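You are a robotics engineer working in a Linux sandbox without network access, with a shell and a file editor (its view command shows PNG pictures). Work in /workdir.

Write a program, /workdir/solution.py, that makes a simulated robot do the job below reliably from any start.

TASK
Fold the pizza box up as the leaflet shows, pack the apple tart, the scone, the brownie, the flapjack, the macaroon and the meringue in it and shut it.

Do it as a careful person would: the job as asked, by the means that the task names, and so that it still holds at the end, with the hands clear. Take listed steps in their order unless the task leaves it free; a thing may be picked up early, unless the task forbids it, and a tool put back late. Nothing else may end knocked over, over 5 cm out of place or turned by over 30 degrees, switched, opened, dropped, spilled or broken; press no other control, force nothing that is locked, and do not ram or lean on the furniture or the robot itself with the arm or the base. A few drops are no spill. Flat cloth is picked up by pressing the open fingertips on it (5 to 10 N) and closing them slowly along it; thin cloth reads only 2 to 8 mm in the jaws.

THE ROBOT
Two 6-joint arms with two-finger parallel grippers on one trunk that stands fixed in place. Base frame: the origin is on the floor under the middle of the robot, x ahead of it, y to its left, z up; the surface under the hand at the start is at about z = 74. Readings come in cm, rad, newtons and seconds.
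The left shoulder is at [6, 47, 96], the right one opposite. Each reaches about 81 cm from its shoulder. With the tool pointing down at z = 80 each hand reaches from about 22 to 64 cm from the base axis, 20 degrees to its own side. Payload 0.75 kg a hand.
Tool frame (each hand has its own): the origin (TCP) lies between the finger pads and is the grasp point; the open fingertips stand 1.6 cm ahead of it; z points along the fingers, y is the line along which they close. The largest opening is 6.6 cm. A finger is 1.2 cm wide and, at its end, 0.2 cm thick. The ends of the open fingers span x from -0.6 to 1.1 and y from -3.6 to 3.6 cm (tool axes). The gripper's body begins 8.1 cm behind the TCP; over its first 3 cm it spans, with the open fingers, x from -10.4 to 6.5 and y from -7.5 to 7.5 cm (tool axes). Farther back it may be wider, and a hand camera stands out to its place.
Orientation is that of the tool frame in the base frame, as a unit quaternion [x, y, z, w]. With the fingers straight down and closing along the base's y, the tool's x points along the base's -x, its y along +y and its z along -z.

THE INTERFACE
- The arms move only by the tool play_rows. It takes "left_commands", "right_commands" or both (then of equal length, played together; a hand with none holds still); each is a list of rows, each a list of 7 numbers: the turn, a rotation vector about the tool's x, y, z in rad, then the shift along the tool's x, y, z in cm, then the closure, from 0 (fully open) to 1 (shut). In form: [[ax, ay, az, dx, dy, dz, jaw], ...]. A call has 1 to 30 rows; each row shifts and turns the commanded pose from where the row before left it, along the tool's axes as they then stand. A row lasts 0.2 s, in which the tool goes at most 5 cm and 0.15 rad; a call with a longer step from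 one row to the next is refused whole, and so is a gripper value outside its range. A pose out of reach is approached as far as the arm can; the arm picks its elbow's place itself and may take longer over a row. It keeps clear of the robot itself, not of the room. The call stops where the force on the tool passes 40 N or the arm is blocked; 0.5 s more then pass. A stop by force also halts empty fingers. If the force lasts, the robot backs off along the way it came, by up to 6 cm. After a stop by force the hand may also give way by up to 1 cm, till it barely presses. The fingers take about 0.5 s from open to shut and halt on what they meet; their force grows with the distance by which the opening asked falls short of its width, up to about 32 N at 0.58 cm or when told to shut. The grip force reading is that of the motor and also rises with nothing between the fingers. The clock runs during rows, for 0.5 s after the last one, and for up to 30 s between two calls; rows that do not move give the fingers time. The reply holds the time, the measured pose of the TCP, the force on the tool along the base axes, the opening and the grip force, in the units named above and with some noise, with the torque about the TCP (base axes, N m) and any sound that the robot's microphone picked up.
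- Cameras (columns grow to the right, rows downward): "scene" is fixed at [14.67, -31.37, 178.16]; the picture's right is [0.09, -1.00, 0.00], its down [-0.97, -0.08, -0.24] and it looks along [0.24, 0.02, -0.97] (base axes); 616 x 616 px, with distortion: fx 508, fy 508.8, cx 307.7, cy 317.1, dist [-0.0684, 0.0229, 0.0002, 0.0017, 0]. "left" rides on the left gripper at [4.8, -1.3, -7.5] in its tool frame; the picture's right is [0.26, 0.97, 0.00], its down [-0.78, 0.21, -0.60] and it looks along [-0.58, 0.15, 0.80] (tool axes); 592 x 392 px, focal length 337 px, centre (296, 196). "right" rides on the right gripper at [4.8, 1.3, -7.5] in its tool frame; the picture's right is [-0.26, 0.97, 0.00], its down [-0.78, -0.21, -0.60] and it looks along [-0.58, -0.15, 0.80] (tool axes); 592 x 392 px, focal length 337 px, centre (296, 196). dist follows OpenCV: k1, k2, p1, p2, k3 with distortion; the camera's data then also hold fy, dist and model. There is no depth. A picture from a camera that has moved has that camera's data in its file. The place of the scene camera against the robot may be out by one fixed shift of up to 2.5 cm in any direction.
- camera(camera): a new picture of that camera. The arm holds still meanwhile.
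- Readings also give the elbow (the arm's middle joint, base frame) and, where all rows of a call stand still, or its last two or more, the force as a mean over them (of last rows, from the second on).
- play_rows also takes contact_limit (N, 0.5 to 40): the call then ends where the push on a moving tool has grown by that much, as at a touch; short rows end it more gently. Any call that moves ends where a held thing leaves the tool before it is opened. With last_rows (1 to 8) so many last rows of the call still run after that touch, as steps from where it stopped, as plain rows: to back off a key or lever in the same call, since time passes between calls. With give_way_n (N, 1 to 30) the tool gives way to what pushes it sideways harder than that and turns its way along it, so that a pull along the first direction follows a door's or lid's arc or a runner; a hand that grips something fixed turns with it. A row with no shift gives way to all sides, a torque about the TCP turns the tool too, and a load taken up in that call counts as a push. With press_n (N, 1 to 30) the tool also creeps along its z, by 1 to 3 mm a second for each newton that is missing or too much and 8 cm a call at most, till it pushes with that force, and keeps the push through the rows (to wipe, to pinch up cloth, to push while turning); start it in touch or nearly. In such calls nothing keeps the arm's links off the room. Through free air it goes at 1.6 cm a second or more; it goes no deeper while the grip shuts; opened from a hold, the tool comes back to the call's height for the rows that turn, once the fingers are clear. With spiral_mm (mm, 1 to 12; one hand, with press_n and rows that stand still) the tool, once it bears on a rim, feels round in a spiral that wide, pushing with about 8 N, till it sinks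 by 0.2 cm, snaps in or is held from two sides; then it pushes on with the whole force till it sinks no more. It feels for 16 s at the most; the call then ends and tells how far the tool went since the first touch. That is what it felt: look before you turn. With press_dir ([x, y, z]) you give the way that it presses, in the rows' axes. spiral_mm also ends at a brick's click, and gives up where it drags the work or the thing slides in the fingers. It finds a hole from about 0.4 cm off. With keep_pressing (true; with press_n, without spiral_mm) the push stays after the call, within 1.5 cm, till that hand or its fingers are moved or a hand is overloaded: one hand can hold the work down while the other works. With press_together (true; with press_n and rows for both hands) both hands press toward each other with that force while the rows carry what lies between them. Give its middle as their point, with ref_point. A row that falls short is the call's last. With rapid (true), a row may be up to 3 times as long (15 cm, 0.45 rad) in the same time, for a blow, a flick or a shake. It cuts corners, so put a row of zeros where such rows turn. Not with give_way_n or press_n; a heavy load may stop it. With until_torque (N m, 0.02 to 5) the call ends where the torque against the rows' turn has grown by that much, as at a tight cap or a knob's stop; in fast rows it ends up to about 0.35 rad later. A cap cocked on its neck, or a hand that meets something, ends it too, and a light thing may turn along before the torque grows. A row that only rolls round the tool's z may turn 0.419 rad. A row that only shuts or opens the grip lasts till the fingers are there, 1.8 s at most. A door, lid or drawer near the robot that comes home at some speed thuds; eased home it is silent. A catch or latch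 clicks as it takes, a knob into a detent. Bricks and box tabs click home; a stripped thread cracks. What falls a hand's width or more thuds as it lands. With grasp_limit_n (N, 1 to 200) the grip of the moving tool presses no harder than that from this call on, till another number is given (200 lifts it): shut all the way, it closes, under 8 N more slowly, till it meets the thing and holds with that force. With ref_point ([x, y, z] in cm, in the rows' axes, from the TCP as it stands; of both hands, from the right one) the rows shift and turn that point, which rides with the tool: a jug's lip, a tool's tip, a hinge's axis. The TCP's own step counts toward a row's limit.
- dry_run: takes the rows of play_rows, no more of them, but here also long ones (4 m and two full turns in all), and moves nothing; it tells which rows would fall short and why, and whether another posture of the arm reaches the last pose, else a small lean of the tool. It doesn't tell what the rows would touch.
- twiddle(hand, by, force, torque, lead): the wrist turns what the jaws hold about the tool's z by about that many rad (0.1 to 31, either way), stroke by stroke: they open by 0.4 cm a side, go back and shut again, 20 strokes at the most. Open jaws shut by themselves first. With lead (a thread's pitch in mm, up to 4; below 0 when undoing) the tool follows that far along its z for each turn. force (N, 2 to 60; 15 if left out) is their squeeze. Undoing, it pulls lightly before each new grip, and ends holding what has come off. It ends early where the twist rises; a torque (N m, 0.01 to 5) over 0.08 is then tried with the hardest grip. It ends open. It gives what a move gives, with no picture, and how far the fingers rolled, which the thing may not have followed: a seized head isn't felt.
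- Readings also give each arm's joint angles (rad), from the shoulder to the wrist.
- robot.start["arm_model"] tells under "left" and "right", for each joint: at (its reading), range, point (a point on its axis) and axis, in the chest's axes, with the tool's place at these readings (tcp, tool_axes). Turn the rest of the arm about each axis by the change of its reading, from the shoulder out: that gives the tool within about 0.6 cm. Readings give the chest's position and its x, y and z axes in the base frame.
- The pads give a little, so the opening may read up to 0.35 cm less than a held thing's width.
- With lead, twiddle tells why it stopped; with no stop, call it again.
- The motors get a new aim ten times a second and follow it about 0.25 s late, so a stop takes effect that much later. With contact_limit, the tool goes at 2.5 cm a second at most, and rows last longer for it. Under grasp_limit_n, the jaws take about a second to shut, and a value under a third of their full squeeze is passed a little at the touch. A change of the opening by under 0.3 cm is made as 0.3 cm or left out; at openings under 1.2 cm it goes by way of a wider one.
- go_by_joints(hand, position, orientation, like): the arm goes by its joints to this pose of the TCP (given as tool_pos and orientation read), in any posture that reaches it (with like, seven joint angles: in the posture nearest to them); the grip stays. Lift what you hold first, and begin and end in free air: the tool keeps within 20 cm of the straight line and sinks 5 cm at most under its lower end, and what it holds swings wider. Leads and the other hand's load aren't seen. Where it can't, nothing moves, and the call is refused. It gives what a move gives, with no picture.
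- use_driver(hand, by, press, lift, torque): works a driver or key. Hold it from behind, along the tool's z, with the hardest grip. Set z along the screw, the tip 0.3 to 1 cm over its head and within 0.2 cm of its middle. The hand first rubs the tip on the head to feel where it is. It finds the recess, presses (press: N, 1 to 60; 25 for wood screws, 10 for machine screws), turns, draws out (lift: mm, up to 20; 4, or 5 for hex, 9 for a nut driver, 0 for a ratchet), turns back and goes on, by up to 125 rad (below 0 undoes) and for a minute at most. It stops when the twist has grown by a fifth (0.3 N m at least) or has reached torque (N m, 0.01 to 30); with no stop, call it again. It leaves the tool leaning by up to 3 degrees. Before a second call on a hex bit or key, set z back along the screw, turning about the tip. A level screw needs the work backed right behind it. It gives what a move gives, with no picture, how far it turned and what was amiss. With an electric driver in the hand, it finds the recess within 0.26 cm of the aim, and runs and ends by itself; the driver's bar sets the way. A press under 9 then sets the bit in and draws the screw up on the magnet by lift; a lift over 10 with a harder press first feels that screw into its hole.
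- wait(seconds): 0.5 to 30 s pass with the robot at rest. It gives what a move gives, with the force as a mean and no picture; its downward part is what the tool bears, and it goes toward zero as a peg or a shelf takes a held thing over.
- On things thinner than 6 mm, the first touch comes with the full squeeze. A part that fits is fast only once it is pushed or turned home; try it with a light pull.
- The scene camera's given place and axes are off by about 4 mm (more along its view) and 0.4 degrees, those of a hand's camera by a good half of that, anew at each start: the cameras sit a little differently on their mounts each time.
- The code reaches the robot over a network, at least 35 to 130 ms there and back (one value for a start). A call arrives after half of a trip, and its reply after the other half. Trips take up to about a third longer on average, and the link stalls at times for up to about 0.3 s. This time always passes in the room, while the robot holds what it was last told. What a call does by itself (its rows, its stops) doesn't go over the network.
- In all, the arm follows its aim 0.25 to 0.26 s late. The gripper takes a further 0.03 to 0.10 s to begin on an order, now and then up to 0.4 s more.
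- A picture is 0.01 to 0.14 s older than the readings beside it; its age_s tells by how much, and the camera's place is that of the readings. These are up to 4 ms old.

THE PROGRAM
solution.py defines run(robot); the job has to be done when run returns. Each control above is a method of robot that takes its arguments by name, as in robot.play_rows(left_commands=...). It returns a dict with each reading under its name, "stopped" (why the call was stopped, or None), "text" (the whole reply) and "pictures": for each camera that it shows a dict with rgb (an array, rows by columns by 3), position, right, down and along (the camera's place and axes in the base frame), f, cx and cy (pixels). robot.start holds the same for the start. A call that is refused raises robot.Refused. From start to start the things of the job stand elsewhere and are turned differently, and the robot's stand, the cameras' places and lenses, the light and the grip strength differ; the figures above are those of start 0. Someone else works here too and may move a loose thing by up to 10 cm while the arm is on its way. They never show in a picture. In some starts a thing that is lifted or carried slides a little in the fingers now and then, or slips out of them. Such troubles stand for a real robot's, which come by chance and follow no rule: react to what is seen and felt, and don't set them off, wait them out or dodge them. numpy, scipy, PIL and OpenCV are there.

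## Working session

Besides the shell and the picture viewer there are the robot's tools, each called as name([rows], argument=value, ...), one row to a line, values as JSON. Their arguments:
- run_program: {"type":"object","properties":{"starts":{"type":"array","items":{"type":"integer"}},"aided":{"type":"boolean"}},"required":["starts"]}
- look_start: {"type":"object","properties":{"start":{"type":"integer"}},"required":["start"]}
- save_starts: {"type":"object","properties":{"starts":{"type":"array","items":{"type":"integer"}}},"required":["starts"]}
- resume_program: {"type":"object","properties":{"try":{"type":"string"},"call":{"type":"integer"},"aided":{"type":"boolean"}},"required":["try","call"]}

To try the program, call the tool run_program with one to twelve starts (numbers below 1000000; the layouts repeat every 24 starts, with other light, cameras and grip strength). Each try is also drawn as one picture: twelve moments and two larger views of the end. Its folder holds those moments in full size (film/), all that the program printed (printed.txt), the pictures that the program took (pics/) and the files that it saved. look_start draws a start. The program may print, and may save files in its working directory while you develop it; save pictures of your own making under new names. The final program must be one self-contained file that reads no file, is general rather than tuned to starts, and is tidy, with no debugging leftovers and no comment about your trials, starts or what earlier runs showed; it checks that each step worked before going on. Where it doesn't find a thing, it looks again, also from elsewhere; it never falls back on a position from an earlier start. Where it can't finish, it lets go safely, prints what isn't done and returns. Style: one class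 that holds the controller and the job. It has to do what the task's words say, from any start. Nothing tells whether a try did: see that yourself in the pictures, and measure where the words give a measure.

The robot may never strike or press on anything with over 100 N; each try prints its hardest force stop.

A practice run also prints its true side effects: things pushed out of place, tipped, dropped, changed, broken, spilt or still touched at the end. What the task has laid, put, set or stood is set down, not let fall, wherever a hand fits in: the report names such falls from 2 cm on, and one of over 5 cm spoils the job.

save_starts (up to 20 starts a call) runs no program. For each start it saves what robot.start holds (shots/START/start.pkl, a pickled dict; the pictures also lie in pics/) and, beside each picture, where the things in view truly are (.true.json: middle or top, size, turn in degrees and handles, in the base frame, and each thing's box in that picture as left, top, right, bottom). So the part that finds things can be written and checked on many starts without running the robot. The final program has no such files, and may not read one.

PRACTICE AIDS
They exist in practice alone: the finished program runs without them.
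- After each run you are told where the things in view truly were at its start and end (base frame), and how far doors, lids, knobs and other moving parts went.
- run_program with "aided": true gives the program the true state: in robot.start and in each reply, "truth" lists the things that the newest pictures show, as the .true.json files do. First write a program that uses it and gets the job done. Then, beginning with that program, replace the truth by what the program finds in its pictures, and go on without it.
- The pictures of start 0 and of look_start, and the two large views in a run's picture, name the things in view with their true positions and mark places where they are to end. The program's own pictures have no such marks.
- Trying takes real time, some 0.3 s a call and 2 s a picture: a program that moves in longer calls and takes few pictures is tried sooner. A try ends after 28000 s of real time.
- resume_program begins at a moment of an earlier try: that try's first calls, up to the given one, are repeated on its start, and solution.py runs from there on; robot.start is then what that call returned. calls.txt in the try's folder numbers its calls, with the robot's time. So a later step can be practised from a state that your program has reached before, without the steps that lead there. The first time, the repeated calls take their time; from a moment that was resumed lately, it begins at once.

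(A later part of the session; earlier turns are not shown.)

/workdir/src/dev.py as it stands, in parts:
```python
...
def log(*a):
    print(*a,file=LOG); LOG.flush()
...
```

```bash
cd /workdir; for s in 68 71 66; do echo == $s; sed -n '/-- lower_lid/,$p' runs/093_start$s/log.txt | head -24 | sed 's/ Wt=[0-9]*//; s/ Iw=[0-9]*//; s/ [RL][fb]e=[0-9]*//g; s/ M\[[^]]*\]//' | cut -c1-170; done
```

```text
== 68
-- lower_lid t=1684
1064 behind: op 0.00/26 F[0 0 2] [-9.9 30.7 7.2][-9.9 30.7 7.2] box 40.4,-9.3,188.6 Fw=90 Rs=90 Bw=32 Fl=75 Rw=93 Lw=94
1065 push 112: op 0.00/25 F[-2 -3 -1] [-9.8 4.5 21. ][-9.8 4.5 21. ] box 40.3,-9.3,189.0 Fw=90 Rs=90 Bw=90 Fl=75 Lid=19 Rw=93 Lw=94
1069 push 152: op 0.00/26 F[-4 -5 0] [-9.8 -4.2 13.8][-9.8 -4.2 13.8] box 40.4,-9.2,189.0 Fw=90 Ls=91 Bw=90 Fl=75 Lid=59 Rw=93 Lw=94
1070 slid: op 0.00/26 F[5 2 0] [-9.8 1.5 10.3][-9.8 1.5 10.3] box 40.4,-9.2,188.7 Ls=91 Bw=90 Fl=75 Lid=59 Rw=93 Lw=94
-- tuck_flap t=1706
1074 block: op 3.89/0 F[4 -5 -1] [-9.5 -6.1 11.6][-9.5 -9.8 10.5] box 40.3,-9.2,189.0 Fw=90 Bw=90 Fl=75 Lid=68 Rw=93 Lw=94
1076 backstop: op 0.00/26 F[-2 -1 1] [-9.5 10.4 4.1][-9.5 10.4 4.1] box 40.3,-9.2,189.0 Fw=90 Bw=90 Fl=75 Lid=68
1077 tuck 158: op 3.89/0 F[-4 6 1] [-9.7 -5.1 11.5][-9.7 -8.9 10.3] box 40.4,-9.2,189.0 Fw=90 Bw=88 Fl=87 Lid=70
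1078 tuck 159: op 3.92/1 F[-4 6 2] [-9.7 -4.6 10.9][-9.7 -8.3 9.7] box 40.4,-9.3,188.9 Fw=90 Bw=87 Fl=103 Lid=72
1079 tuck 160: op 3.92/1 F[-1 3 3] [-9.7 -4.3 10.4][-9.7 -8. 9.1] box 40.4,-9.3,188.9 Fw=90 Bw=86 Fl=111 Lid=75
1080 tuck 164: op 3.92/0 F[3 -4 0] [-9.7 -4.6 8.9][-9.7 -8.2 7.4] box 40.4,-9.3,189.0 Fw=90 Bw=86 Fl=113 Lid=80
1081 tuck 167: op 3.92/2 F[4 -3 -1] [-9.7 -4.9 8.1][-9.7 -8.4 6.4] box 40.5,-9.3,188.7 Fw=90 Bw=86 Fl=113 Lid=82
1082 tuck 170: op 3.92/1 F[4 -3 0] [-9.7 -5.1 7.5][-9.7 -8.6 5.6] box 40.5,-9.3,188.7 Fw=90 Bw=87 Fl=111 Lid=85
1083 tuck 172.5: op 3.92/1 F[3 -3 -1] [-9.7 -5.2 6.9][-9.7 -8.6 4.9] box 40.5,-9.3,188.7 Fw=90 Bw=87 Fl=110 Lid=87
1084 rolled: op 5.05/0 F[-3 2 1] [-9.8 -4.9 7.1][-9.8 -9.7 5.5] box 40.4,-9.2,188.9 Fw=90 Bw=87 Fl=91 Lid=86
1085 withdrawn: op 5.05/0 F[5 -5 -2] [-9.7 -7. 9.5][-9.7 -11.8 8. ] box 40.4,-9.2,188.9 Fw=90 Bw=87 Fl=91 Lid=86
-- press_lid t=1735
1090 pressed: op 0.00/26 F[1 2 12] [-10.1 6.3 5.6][-10.1 6.3 5.6] box 37.9,4.0,187.7 Rs=91 Ls=91 Bw=87 Lid=88 Rw=93 Lw=92
1091 off: op 0.00/26 F[0 0 -3] [-10.2 6.6 11.5][-10.2 6.6 11.5] box 37.9,4.0,187.4 Ls=91 Bw=71 Fl=60 Lid=57 Rw=93 Lw=92
1094 SCENE117 a1 q 0.43 n 177 err [ 0.01 -1.65] -0.4 Fw=90 Lid=150 
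1095 SCENE118 a0 q 0.35 n 65 err [ 1.04 -6.65] 2.7 Fw=90 Lid=150 REJECTED
1096 SCENE119 a1 q 0.43 n 76 err [ 2.04 -7.54] -8.5 Fw=90 Lid=150 
1100 LOOK120 q 0.09 err [ 2.92 -7.64] -8.1 Lid=87/54
== 71
-- lower_lid t=1840
1190 behind: op 0.00/26 F[2 1 2] [-10. 30.9 7. ][-10. 30.9 7. ] box 40.6,-9.4,189.8 Rs=90 Fw=89 Bw=32 Fl=78 Lw=94 Rw=96
1191 push 112: op 0.00/26 F[-3 -2 -1] [-10.3 4.7 21.2][-10.3 4.7 21.2] box 40.6,-9.4,189.8 Rs=90 Fw=89 Bw=90 Fl=78 Lid=19 Lw=94 Rw=96
1195 push 152: op 0.00/26 F[-4 -4 0] [-10.2 -4. 14. ][-10.2 -4. 14. ] box 40.6,-9.3,189.7 Fw=89 Ls=89 Bw=91 Fl=78 Lid=59 Lw=94 Rw=96
1196 slid: op 0.00/25 F[4 2 -1] [-10.2 1.5 10.4][-10.2 1.5 10.4] box 40.6,-9.3,189.8 Ls=89 Bw=90 Fl=78 Lid=60 Lw=94 Rw=96
-- tuck_flap t=1862
1201 block: op 3.90/0 F[4 -7 0] [-9.6 -5.9 12.2][-9.6 -9.6 11. ] box 40.6,-9.3,189.7 Fw=90 Bw=90 Fl=78 Lid=67 Lw=94 Rw=96
1205 backstop: op 0.00/26 F[3 1 -3] [-9.5 10.5 3.8][-9.5 10.5 3.8] box 40.6,-9.3,189.7 Fw=90 Bw=90 Fl=78 Lid=67
1206 tuck 158: op 3.90/0 F[-5 7 2] [-9.8 -4.7 12.3][-9.8 -8.4 11.1] box 40.6,-9.3,189.7 Fw=90 Bw=88 Fl=87 Lid=68
1207 tuck 159: op 3.90/1 F[-1 2 3] [-9.9 -4.1 12.2][-9.9 -7.8 10.9] box 40.6,-9.3,189.7 Fw=90 Bw=87 Fl=102 Lid=69
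1208 tuck 160: op 3.90/1 F[1 1 2] [-9.9 -4.1 11.6][-9.9 -7.7 10.3] box 40.6,-9.3,189.7 Fw=90 Bw=86 Fl=106 Lid=72
1209 tuck 164: op 3.90/1 F[4 -4 0] [-9.9 -4.5 9.8][-9.9 -8.1 8.3] box 40.7,-9.3,189.5 Fw=90 Bw=86 Fl=107 Lid=78
1210 tuck 167: op 3.94/1 F[5 -4 0] [-9.9 -4.7 8.9][-9.9 -8.2 7.2] box 40.7,-9.3,189.5 Fw=90 Bw=86 Fl=107 Lid=81
1211 tuck 170: op 3.90/0 F[4 -4 -2] [-9.8 -4.9 8.1][-9.9 -8.3 6.3] box 40.7,-9.4,189.5 Fw=90 Bw=87 Fl=107 Lid=84
1212 tuck 172.5: op 3.90/1 F[3 -4 1] [-9.9 -5. 7.4][-9.9 -8.3 5.4] box 40.7,-9.4,189.5 Fw=90 Bw=87 Fl=107 Lid=86
1213 rolled: op 5.09/0 F[-2 4 2] [-9.8 -4.6 8.3][-9.8 -9.5 6.6] box 40.7,-9.4,189.5 Fw=89 Bw=87 Fl=92 Lid=82
1214 withdrawn: op 5.09/0 F[5 -6 -2] [-9.7 -6.4 10.7][-9.7 -11.2 9.1] box 40.7,-9.3,189.5 Fw=89 Bw=88 Fl=78 Lid=76
-- press_lid t=1892
1219 pressed: op 0.00/26 F[0 0 17] [-9.6 -6.7 5.8][-9.6 -6.7 5.8] box 40.7,-8.9,189.8 Rs=90 Fw=90 Bw=89 Fl=3 Lid=90 Lw=94 Rw=95
1220 off: op 0.00/26 F[1 1 -2] [-9.7 -6.3 11.5][-9.7 -6.3 11.5] box 40.7,-8.9,189.8 Rs=90 Fw=90 Bw=86 Fl=25 Lid=75 Lw=94 Rw=95
1223 SCENE133 a1 q 0.33 n 242 err [ 0.04 -0.01] -0.4 Fw=90 Lid=120 REJECTED
1224 SCENE134 a2 q 0.37 n 252 err [ 0.04 -0.02] -0.4 Fw=90 Lid=120 REJECTED
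1225 SCENE135 a3 q 0.35 n 250 err [ 0.05 -0.01] -0.4 Fw=90 Lid=120 
1226 SCENE136 a0 q 0.46 n 205 err [0.06 0.05] -0.5 Fw=90 Lid=120 REJECTED
== 66
-- lower_lid t=1607
1054 behind: op 0.00/18 F[1 0 2] [-9.8 30.6 6.8][-9.8 30.6 6.8] box 40.2,-9.3,189.5 Bw=32 Rs=90 Fw=90 Fl=74 Rw=93 Lw=92
1055 push 112: op 0.00/18 F[-3 -4 -1] [-9.7 4.7 20.9][-9.7 4.7 20.9] box 40.2,-9.3,189.5 Bw=90 Rs=90 Fw=90 Fl=74 Rw=93 Lid=19 Lw=92
1059 push 152: op 0.00/18 F[-3 -4 0] [-9.8 -4.1 13.9][-9.8 -4.1 13.9] box 40.3,-9.2,190.0 Bw=90 Rs=90 Fw=90 Fl=74 Rw=93 Lid=58 Lw=92
1060 slid: op 0.00/18 F[4 2 -1] [-9.7 1.4 10.3][-9.7 1.4 10.3] box 40.2,-9.3,189.9 Bw=90 Ls=91 Rs=90 Fl=74 Rw=93 Lid=60 Lw=92
-- tuck_flap t=1629
1064 block: op 3.90/0 F[4 -5 -1] [-9.8 -6. 11.5][-9.9 -9.8 10.4] box 40.3,-9.3,189.8 Bw=90 Fw=90 Fl=74 Rw=93 Lid=70 Lw=92
1066 backstop: op 0.00/18 F[-2 -1 1] [-9.7 10.5 3.9][-9.7 10.5 3.9] box 40.3,-9.3,189.8 Bw=90 Fw=90 Fl=74 Lid=69
1067 tuck 158: op 3.90/1 F[-5 7 1] [-10.1 -5.1 11.5][-10.1 -8.8 10.3] box 40.3,-9.3,189.8 Bw=88 Fw=90 Fl=86 Lid=71
1068 tuck 159: op 3.93/0 F[-3 8 2] [-10.1 -4.6 11. ][-10.1 -8.3 9.7] box 40.3,-9.3,189.5 Bw=87 Fw=90 Fl=103 Lid=74
1069 tuck 160: op 3.93/1 F[0 1 3] [-10.1 -4.3 10.7][-10. -8. 9.4] box 40.5,-9.4,189.2 Bw=86 Fw=90 Fl=109 Lid=76
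1070 tuck 164: op 3.93/1 F[4 -5 -1] [-10.1 -4.8 8.9][-10.1 -8.4 7.4] box 40.5,-9.4,189.2 Bw=86 Fw=90 Fl=108 Lid=82
1071 tuck 167: op 3.93/2 F[4 -4 -1] [-10.1 -5. 8.1][-10.1 -8.5 6.4] box 40.5,-9.4,189.2 Bw=87 Fw=90 Fl=107 Lid=84
1072 tuck 170: op 3.93/1 F[5 -4 -1] [-10.1 -5.1 7.4][-10.1 -8.6 5.5] box 40.5,-9.4,189.5 Bw=87 Fw=90 Fl=107 Lid=87
1073 tuck 172.5: op 3.93/1 F[3 -1 2] [-10.1 -5.1 7.2][-10.1 -8.5 5.1] box 40.5,-9.4,189.5 Bw=87 Fw=90 Fl=109 Lid=88
1074 rolled: op 4.98/0 F[-3 4 2] [-10.1 -4.6 7.2][-10.1 -9.3 5.6] box 40.4,-9.0,189.7 Bw=87 Fw=90 Fl=90 Lid=87
1075 withdrawn: op 4.98/0 F[4 -5 -2] [-10.2 -6.1 9.6][-10.3 -10.9 8.1] box 40.3,-8.6,190.1 Bw=87 Fw=90 Fl=90 Lid=87
-- press_lid t=1658
1080 pressed: op 0.00/18 F[1 0 5] [-9.6 -6.1 4.8][-9.6 -6.1 4.8] box 40.3,-8.6,189.9 Bw=88 Rs=90 Fw=90 Fl=85 Rw=92 Lid=94 Lw=92
1081 off: op 0.00/19 F[0 0 -1] [-9.7 -6.1 11.6][-9.7 -6.1 11.6] box 40.3,-8.6,189.7 Bw=88 Rs=90 Fw=90 Fl=85 Rw=92 Lid=94 Lw=92
1084 SCENE117 a1 q 0.45 n 195 err [-0.13  0.39] 0.5 Fw=90 Lid=165 
1085 SCENE118 a0 q 0.51 n 132 err [0.25 0.39] -0.1 Fw=90 Lid=165 REJECTED
1086 SCENE119 a1 q 0.46 n 123 err [0.27 0.37] -0.2 Fw=90 Lid=165 
1089 LOOK120 q 0.37 err [0.11 0.48] -0.2 Lid=95/94
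```

```bash
cd /workdir; for f in runs/093*/log.txt; do echo -n "${f:14:2}: "; awk '/-- fold_over front wall/{a=1} a&&/ folded:/{match($0,/Fw=[0-9]+/); fw=substr($0,RSTART,RLENGTH)} a&&/ off:/{o=""; for(i=1;i<=NF;i++) if($i~/^(Fw|Wt|Iw|Rfe|Lfe|Rs|Ls)=/) o=o" "$i; printf "[max %s;%s] ",fw,o; a=0; n++; if(n>1) exit}' $f; echo; done; sed -n '/-- fold_over front wall/,/-- slide_box/p' runs/093_start69/log.txt | head -50 | sed 's/ M\[[^]]*\]//; s/ [RL]be=[0-9-]*//g' | cut -c1-170
```

```text
60: [max Fw=91; Rs=89 Fw=50 Rfe=86 Wt=46 Iw=39 Ls=88] 
61: [max Fw=92; Rfe=80 Rs=80 Fw=52 Wt=41 Iw=32 Lfe=80 Ls=80] 
62: [max Fw=91; Fw=49 Rfe=86 Wt=50 Rs=88 Iw=35 Ls=82] 
63: [max Fw=91; Rs=92 Rfe=88 Fw=51 Wt=33 Iw=51 Ls=87 Lfe=85] [max Fw=91; Rs=91 Rfe=88 Fw=52 Wt=38 Iw=64 Ls=92] 
64: [max Fw=91; Rfe=79 Fw=45 Rs=81 Wt=46 Iw=35 Lfe=80 Ls=82] [max Fw=90; Rfe=88 Fw=50 Rs=91 Wt=50 Iw=38 Ls=90] 
65: [max Fw=91; Rs=89 Rfe=86 Fw=53 Wt=24 Iw=53 Ls=77 Lfe=78] 
66: [max Fw=90; Ls=89 Rs=88 Fw=48 Wt=47 Lfe=86 Iw=43 Rfe=86] 
67: [max Fw=91; Rs=89 Rfe=86 Fw=51 Wt=46 Iw=38 Ls=88] 
68: [max Fw=91; Fw=52 Rs=88 Wt=50 Rfe=86 Ls=88 Iw=27 Lfe=86] 
69: [max Fw=91; Rs=81 Rfe=80 Fw=51 Wt=43 Iw=41 Ls=87] [max Fw=90; Rs=91 Rfe=88 Fw=52 Wt=49 Iw=51 Ls=88] 
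70: [max Fw=91; Rs=89 Rfe=87 Fw=51 Wt=50 Iw=40 Ls=88] 
71: [max Fw=91; Rs=92 Fw=49 Wt=44 Rfe=88 Iw=44 Ls=88] 
-- fold_over front wall 50.4 97 t=785
532 down inset 2.6 to 97 lean 30: op 6.57/0 F[3 3 11] [0.3 2.7 -0.2][0.3 -3.9 -0.2] box 38.7,-47.6,183.8 Rs=81 Rfe=79 Fw=48 Wt=43 Iw=40 Ls=87
536 folded: op 4.40/1 F[1 3 20] [0.2 2.7 -0.1][0.2 -1.2 2.1] box 38.7,-47.5,183.7 Rs=81 Rfe=97 Fw=91 Wt=43 Iw=40 Ls=87
539 off: op 6.59/0 F[1 0 -3] [0.4 2.6 6.2][0.4 -4. 6.2] box 38.6,-47.7,183.8 Rs=81 Rfe=80 Fw=51 Wt=43 Iw=41 Ls=87
540 SCENE54 a0 q 0.60 n 152 err [0.21 0.04] -0.5 Fw=50 Lid=0 
543 LOOK55 q 0.86 err [0.12 0.  ] -0.5 Fw=52/51
-- roll_in t=806
546 on: op 4.80/0 F[0 1 2] [6.1 -0.6 7.2][6.1 -4.8 5. ] box 38.6,-47.7,183.8 Rs=81 Rfe=80 Fw=51 Wt=43 Iw=42 Ls=87
547 lever (1.3, 6.1, 4.6, 27, 0): op 4.49/0 F[0 1 1] [6.3 0.8 6.3][6.3 -3.2 4.3] box 38.6,-47.8,183.8 Rs=81 Rfe=81 Fw=54 Wt=51 Iw=51 Ls=87
548 lever (2.6, 5.75, 4.3, 27, 0): op 4.21/0 F[3 3 -1] [6.1 0.6 5.9][6. -3.2 4. ] box 38.7,-49.2,184.9 Rs=81 Rfe=81 Fw=54 Wt=52 Iw=53 Ls=87
549 lever (3.8, 5.3, 4.1, 25, 1): op 4.23/1 F[1 6 5] [6.1 1.1 5.7][6. -2.7 4. ] box 38.9,-49.7,185.0 Rs=81 Rfe=87 Fw=59 Wt=53 Iw=53 Ls=87
550 lever (4.8, 4.7, 3.9, 22, 2): op 3.98/1 F[1 8 13] [6.1 1.4 5.6][6.1 -2.3 4.2] box 38.9,-49.8,185.0 Rs=81 Rfe=93 Fw=64 Wt=52 Iw=54 Ls=87
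551 relieve: op 3.92/0 F[0 -1 -2] [5.9 0.9 5.8][5.9 -2.7 4.5] box 39.0,-50.1,185.2 Rs=82 Rfe=83 Fw=58 Wt=52 Iw=53 Ls=87
552 lever (4.8, 4.7, 3.9, 22, 2): op 3.98/2 F[2 7 21] [6. 1.3 5.6][5.9 -2.4 4.1] box 39.0,-50.1,185.2 Rs=82 Rfe=89 Fw=62 Wt=52 Iw=55 Ls=87
553 relieve: op 3.93/0 F[1 1 -2] [5.9 0.9 6. ][5.8 -2.7 4.6] box 39.1,-50.4,185.1 Rs=82 Rfe=83 Fw=58 Wt=51 Iw=52 Ls=87
554 lever (4.8, 4.7, 3.9, 22, 2): op 3.93/0 F[4 7 22] [5.8 0.5 5.7][5.7 -3.2 4.2] box 39.1,-50.9,185.3 Rs=83 Rfe=81 Fw=50 Wt=58 Iw=53 Ls=87
555 relieve: op 3.93/0 F[-1 -1 -2] [5.5 0.3 6. ][5.5 -3.3 4.6] box 39.1,-50.9,185.1 Rs=83 Rfe=81 Fw=50 Wt=54 Iw=52 Ls=87
556 lever (4.8, 4.7, 3.9, 22, 2): op 3.93/0 F[5 8 23] [5.6 0.4 5.6][5.5 -3.3 4.2] box 39.1,-51.0,185.4 Rs=83 Rfe=81 Fw=49 Wt=57 Iw=55 Ls=87
557 relieve: op 3.92/0 F[-1 0 -3] [5.3 0.3 5.8][5.3 -3.3 4.4] box 39.1,-51.0,185.4 Rs=83 Rfe=81 Fw=49 Wt=55 Iw=54 Ls=87
558 lever (5.2, 4.2, 3.8, 19, 2): op 3.98/1 F[8 9 32] [5.4 0.6 5.4][5.3 -3.2 4.2] box 39.0,-51.1,185.6 Rs=85 Rfe=83 Fw=48 Wt=59 Iw=56 Ls=87
559 relieve: op 3.92/0 F[0 -1 -2] [5.2 0.5 5.7][5.1 -3.3 4.5] box 39.1,-51.1,185.5 Rs=86 Rfe=83 Fw=48 Wt=56 Iw=55 Ls=87
560 lever (5.2, 4.2, 3.8, 19, 2): op 3.93/0 F[7 7 25] [5.2 0.5 5.4][5.2 -3.2 4.2] box 39.0,-51.3,185.6 Rs=86 Rfe=83 Fw=46 Wt=62 Iw=54 Ls=87
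561 relieve: op 3.92/0 F[-1 0 -3] [5. 0.5 5.6][4.9 -3.3 4.4] box 39.0,-51.3,185.6 Rs=86 Rfe=84 Fw=47 Wt=60 Iw=54 Ls=87
562 lever (5.2, 4.2, 3.8, 19, 2): op 3.93/0 F[10 8 27] [5. 0.4 5.3][5. -3.3 4.1] box 39.0,-51.4,185.7 Rs=87 Rfe=84 Fw=45 Wt=63 Iw=55 Ls=87
563 relieve: op 3.93/0 F[-1 0 -1] [4.8 0.4 5.6][4.7 -3.4 4.4] box 39.0,-51.4,185.7 Rs=87 Rfe=84 Fw=46 Wt=59 Iw=54 Ls=87
564 lever (5.2, 4.2, 3.8, 19, 2): op 3.91/0 F[7 7 21] [5. 0.4 5.2][4.9 -3.4 4. ] box 38.9,-51.6,185.9 Rs=87 Rfe=84 Fw=44 Wt=64 Iw=54 Ls=87
565 relieve: op 3.93/0 F[1 0 -2] [4.8 0.3 5.6][4.7 -3.5 4.4] box 38.9,-51.6,185.9 Rs=87 Rfe=84 Fw=45 Wt=60 Iw=54 Ls=87
566 lever (5.5, 3.7, 3.6, 16, 2): op 3.63/0 F[6 8 29] [4.9 0.2 4.9][4.8 -3.3 4. ] box 38.8,-51.7,186.1 Rs=90 Rfe=87 Fw=43 Wt=69 Iw=53 Ls=90
567 relieve: op 3.63/0 F[-1 0 -1] [4.6 0.2 5.3][4.5 -3.3 4.4] box 38.8,-51.7,186.1 Rs=90 Rfe=86 Fw=45 Wt=62 Iw=55 Ls=89
568 lever (5.5, 3.7, 3.6, 16, 2): op 3.63/0 F[6 7 26] [4.8 0.2 4.9][4.7 -3.3 4. ] box 38.7,-51.8,186.4 Rs=90 Rfe=86 Fw=43 Wt=67 Iw=55 Ls=90
569 relieve: op 3.63/0 F[-1 -1 -2] [4.7 0. 5.4][4.5 -3.5 4.4] box 38.7,-51.8,186.3 Rs=90 Rfe=86 Fw=44 Wt=60 Iw=56 Ls=89
570 lever (5.5, 3.7, 3.6, 16, 2): op 3.63/0 F[8 7 26] [4.7 0.2 4.9][4.6 -3.3 4. ] box 38.7,-51.8,186.3 Rs=90 Rfe=87 Fw=44 Wt=65 Iw=57 Ls=90
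571 relieve: op 3.63/0 F[1 1 -1] [4.3 -0. 5.2][4.2 -3.5 4.3] box 38.7,-51.9,186.3 Rs=90 Rfe=87 Fw=45 Wt=61 Iw=56 Ls=89
572 lever (5.5, 3.7, 3.6, 16, 2): op 3.63/0 F[9 9 28] [4.5 0.1 4.9][4.4 -3.4 4. ] box 38.7,-51.9,186.3 Rs=90 Rfe=87 Fw=44 Wt=67 Iw=55 Ls=90
573 relieve: op 3.63/0 F[0 -1 -1] [4.2 -0.1 5.2][4.1 -3.6 4.3] box 38.7,-51.9,186.5 Rs=90 Rfe=87 Fw=45 Wt=62 Iw=55 Ls=89
574 open: op 6.59/0 F[1 1 -1] [4.2 1.2 5.6][4. -5.2 3.9] box 38.7,-52.0,186.5 Rs=90 Rfe=87 Fw=52 Wt=58 Iw=55 Ls=89
575 off: op 6.59/0 F[0 1 -3] [4. 1.3 11.4][3.8 -5.1 9.7] box 38.7,-52.0,186.5 Rs=90 Rfe=87 Fw=52 Wt=50 Iw=51 Ls=89
577 SCENE56 a1 q 0.85 n 352 err [-0.04 -0.06] -0.0 Fw=50 Lid=0 
578 SCENE57 a0 q 0.79 n 218 err [-0.09  0.03] 0.1 Fw=50 Lid=0 
581 LOOK58 q 0.85 err [ 0.1  -0.01] -0.2 Fw=53/52
583 SCENE59 a1 q 0.86 n 371 err [-0.05  0.08] -0.0 Fw=53 Lid=0 
-- slide_box right side 42 -44 180 t=858
-- fold_over front wall 52.6 97 t=885
603 down inset 2.8 to 97 lean 30: op 6.55/0 F[3 3 15] [0.3 2.9 -0.2][0.3 -3.7 -0.3] box 42.4,-44.6,178.8 Rs=92 Rfe=89 Fw=52 Wt=49 Iw=51 Ls=89
607 folded: op 4.62/5 F[0 2 23] [0.2 2.8 -0.1][0.3 -1.3 2.2] box 42.4,-44.6,178.8 Rs=92 Rfe=90 Fw=90 Wt=49 Iw=51 Ls=88
610 off: op 6.59/0 F[0 0 -2] [0.6 2.9 6.1][0.6 -3.7 6. ] box 42.4,-44.7,178.8 Rs=91 Rfe=88 Fw=52 Wt=49 Iw=51 Ls=88
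611 SCENE64 a0 q 0.81 n 205 err [-0.03 -0.01] 0.0 Fw=50 Lid=0 
614 LOOK65 q 0.89 err [ 0.07 -0.09] -0.1 Fw=51/52
-- roll_in t=907
619 on: op 4.79/0 F[1 0 2] [6.5 -0.2 7.2][6.5 -4.5 5.1] box 42.4,-44.7,178.8 Rs=91 Rfe=88 Fw=52 Wt=49 Iw=51 Ls=88
```

```bash
cd /workdir; python3 - <<'E'
import glob,re
import numpy as np
from collections import defaultdict
D=defaultdict(list)
for f in sorted(glob.glob('runs/09[13]*/log.txt')):
    L=open(f).read().split('\n')
    for i,l in enumerate(L):
        if l.startswith('-- swing_ear'):
            name=' '.join(l.split()[2:5]); ys=[];ts=[0];g=0
            for m in L[i+1:i+20]:
                k=re.search(r'box [\d.-]+,[\d.-]+,([\d.]+)',m)
                if k: ys.append(float(k[1]))
                k=re.search(r' t(\d+) ',m)
                if k: ts.append(int(k[1]))
                k=re.search(r'gripped: op [\d.]+/(\d+)',m)
                if k: g=int(k[1])
                if ' off:' in m: break
            d=np.array(ys)-ys[1]; D[name].append(f"{f[14:16]}:{d[np.abs(d).argmax()]:.0f}/t{max(ts)}/g{g}")
for k,v in D.items(): print(k,' '.join(v))
E
```

```text
right front ear 48:-28/t1/g33 49:-30/t1/g29 50:0/t0/g33 51:-0/t0/g33 52:0/t0/g33 53:1/t0/g33 54:-30/t1/g21 55:-1/t1/g33 56:-1/t1/g24 57:-26/t1/g33 58:0/t1/g33 59:-21/t1/g33 60:0/t0/g33 61:-24/t1/g33 62:0/t1/g27 63:-1/t0/g31 64:-37/t1/g23 65:-39/t2/g26 66:0/t0/g27 67:0/t0/g34 68:-0/t1/g33 69:-36/t2/g33 70:0/t0/g33 71:-1/t0/g34
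left front ear 48:0/t1/g33 49:0/t1/g29 50:0/t0/g33 51:1/t1/g33 52:0/t0/g33 53:0/t1/g33 54:42/t0/g21 55:3/t0/g32 56:1/t0/g24 57:-0/t1/g33 58:0/t0/g33 59:1/t0/g33 60:0/t0/g33 61:59/t0/g33 62:52/t1/g26 63:1/t0/g31 64:44/t1/g23 65:60/t1/g26 66:1/t0/g27 67:0/t1/g33 68:-0/t0/g33 69:-0/t1/g33 70:0/t0/g33 71:1/t0/g33
right back ear 50:8/t0/g33 50:2/t1/g33 51:9/t1/g33 51:2/t1/g33 58:12/t0/g33 58:0/t1/g33 60:15/t1/g33 60:2/t1/g33 61:2/t1/g33 62:2/t2/g26 63:1/t1/g31 64:1/t1/g23 65:2/t1/g26 66:4/t1/g27 67:2/t1/g33 68:2/t1/g33 70:2/t1/g33 70:2/t0/g33 71:2/t0/g33
left back ear 50:-1/t1/g33 51:-1/t2/g33 58:-1/t1/g33 60:-6/t1/g33 61:-4/t1/g33 62:-161/t5/g26 62:302/t6/g26 63:-3/t1/g31 64:-6/t1/g23 65:-2/t2/g26 66:0/t1/g27 67:-1/t2/g33 68:-3/t2/g33 70:-4/t1/g33 71:-10/t1/g33
```

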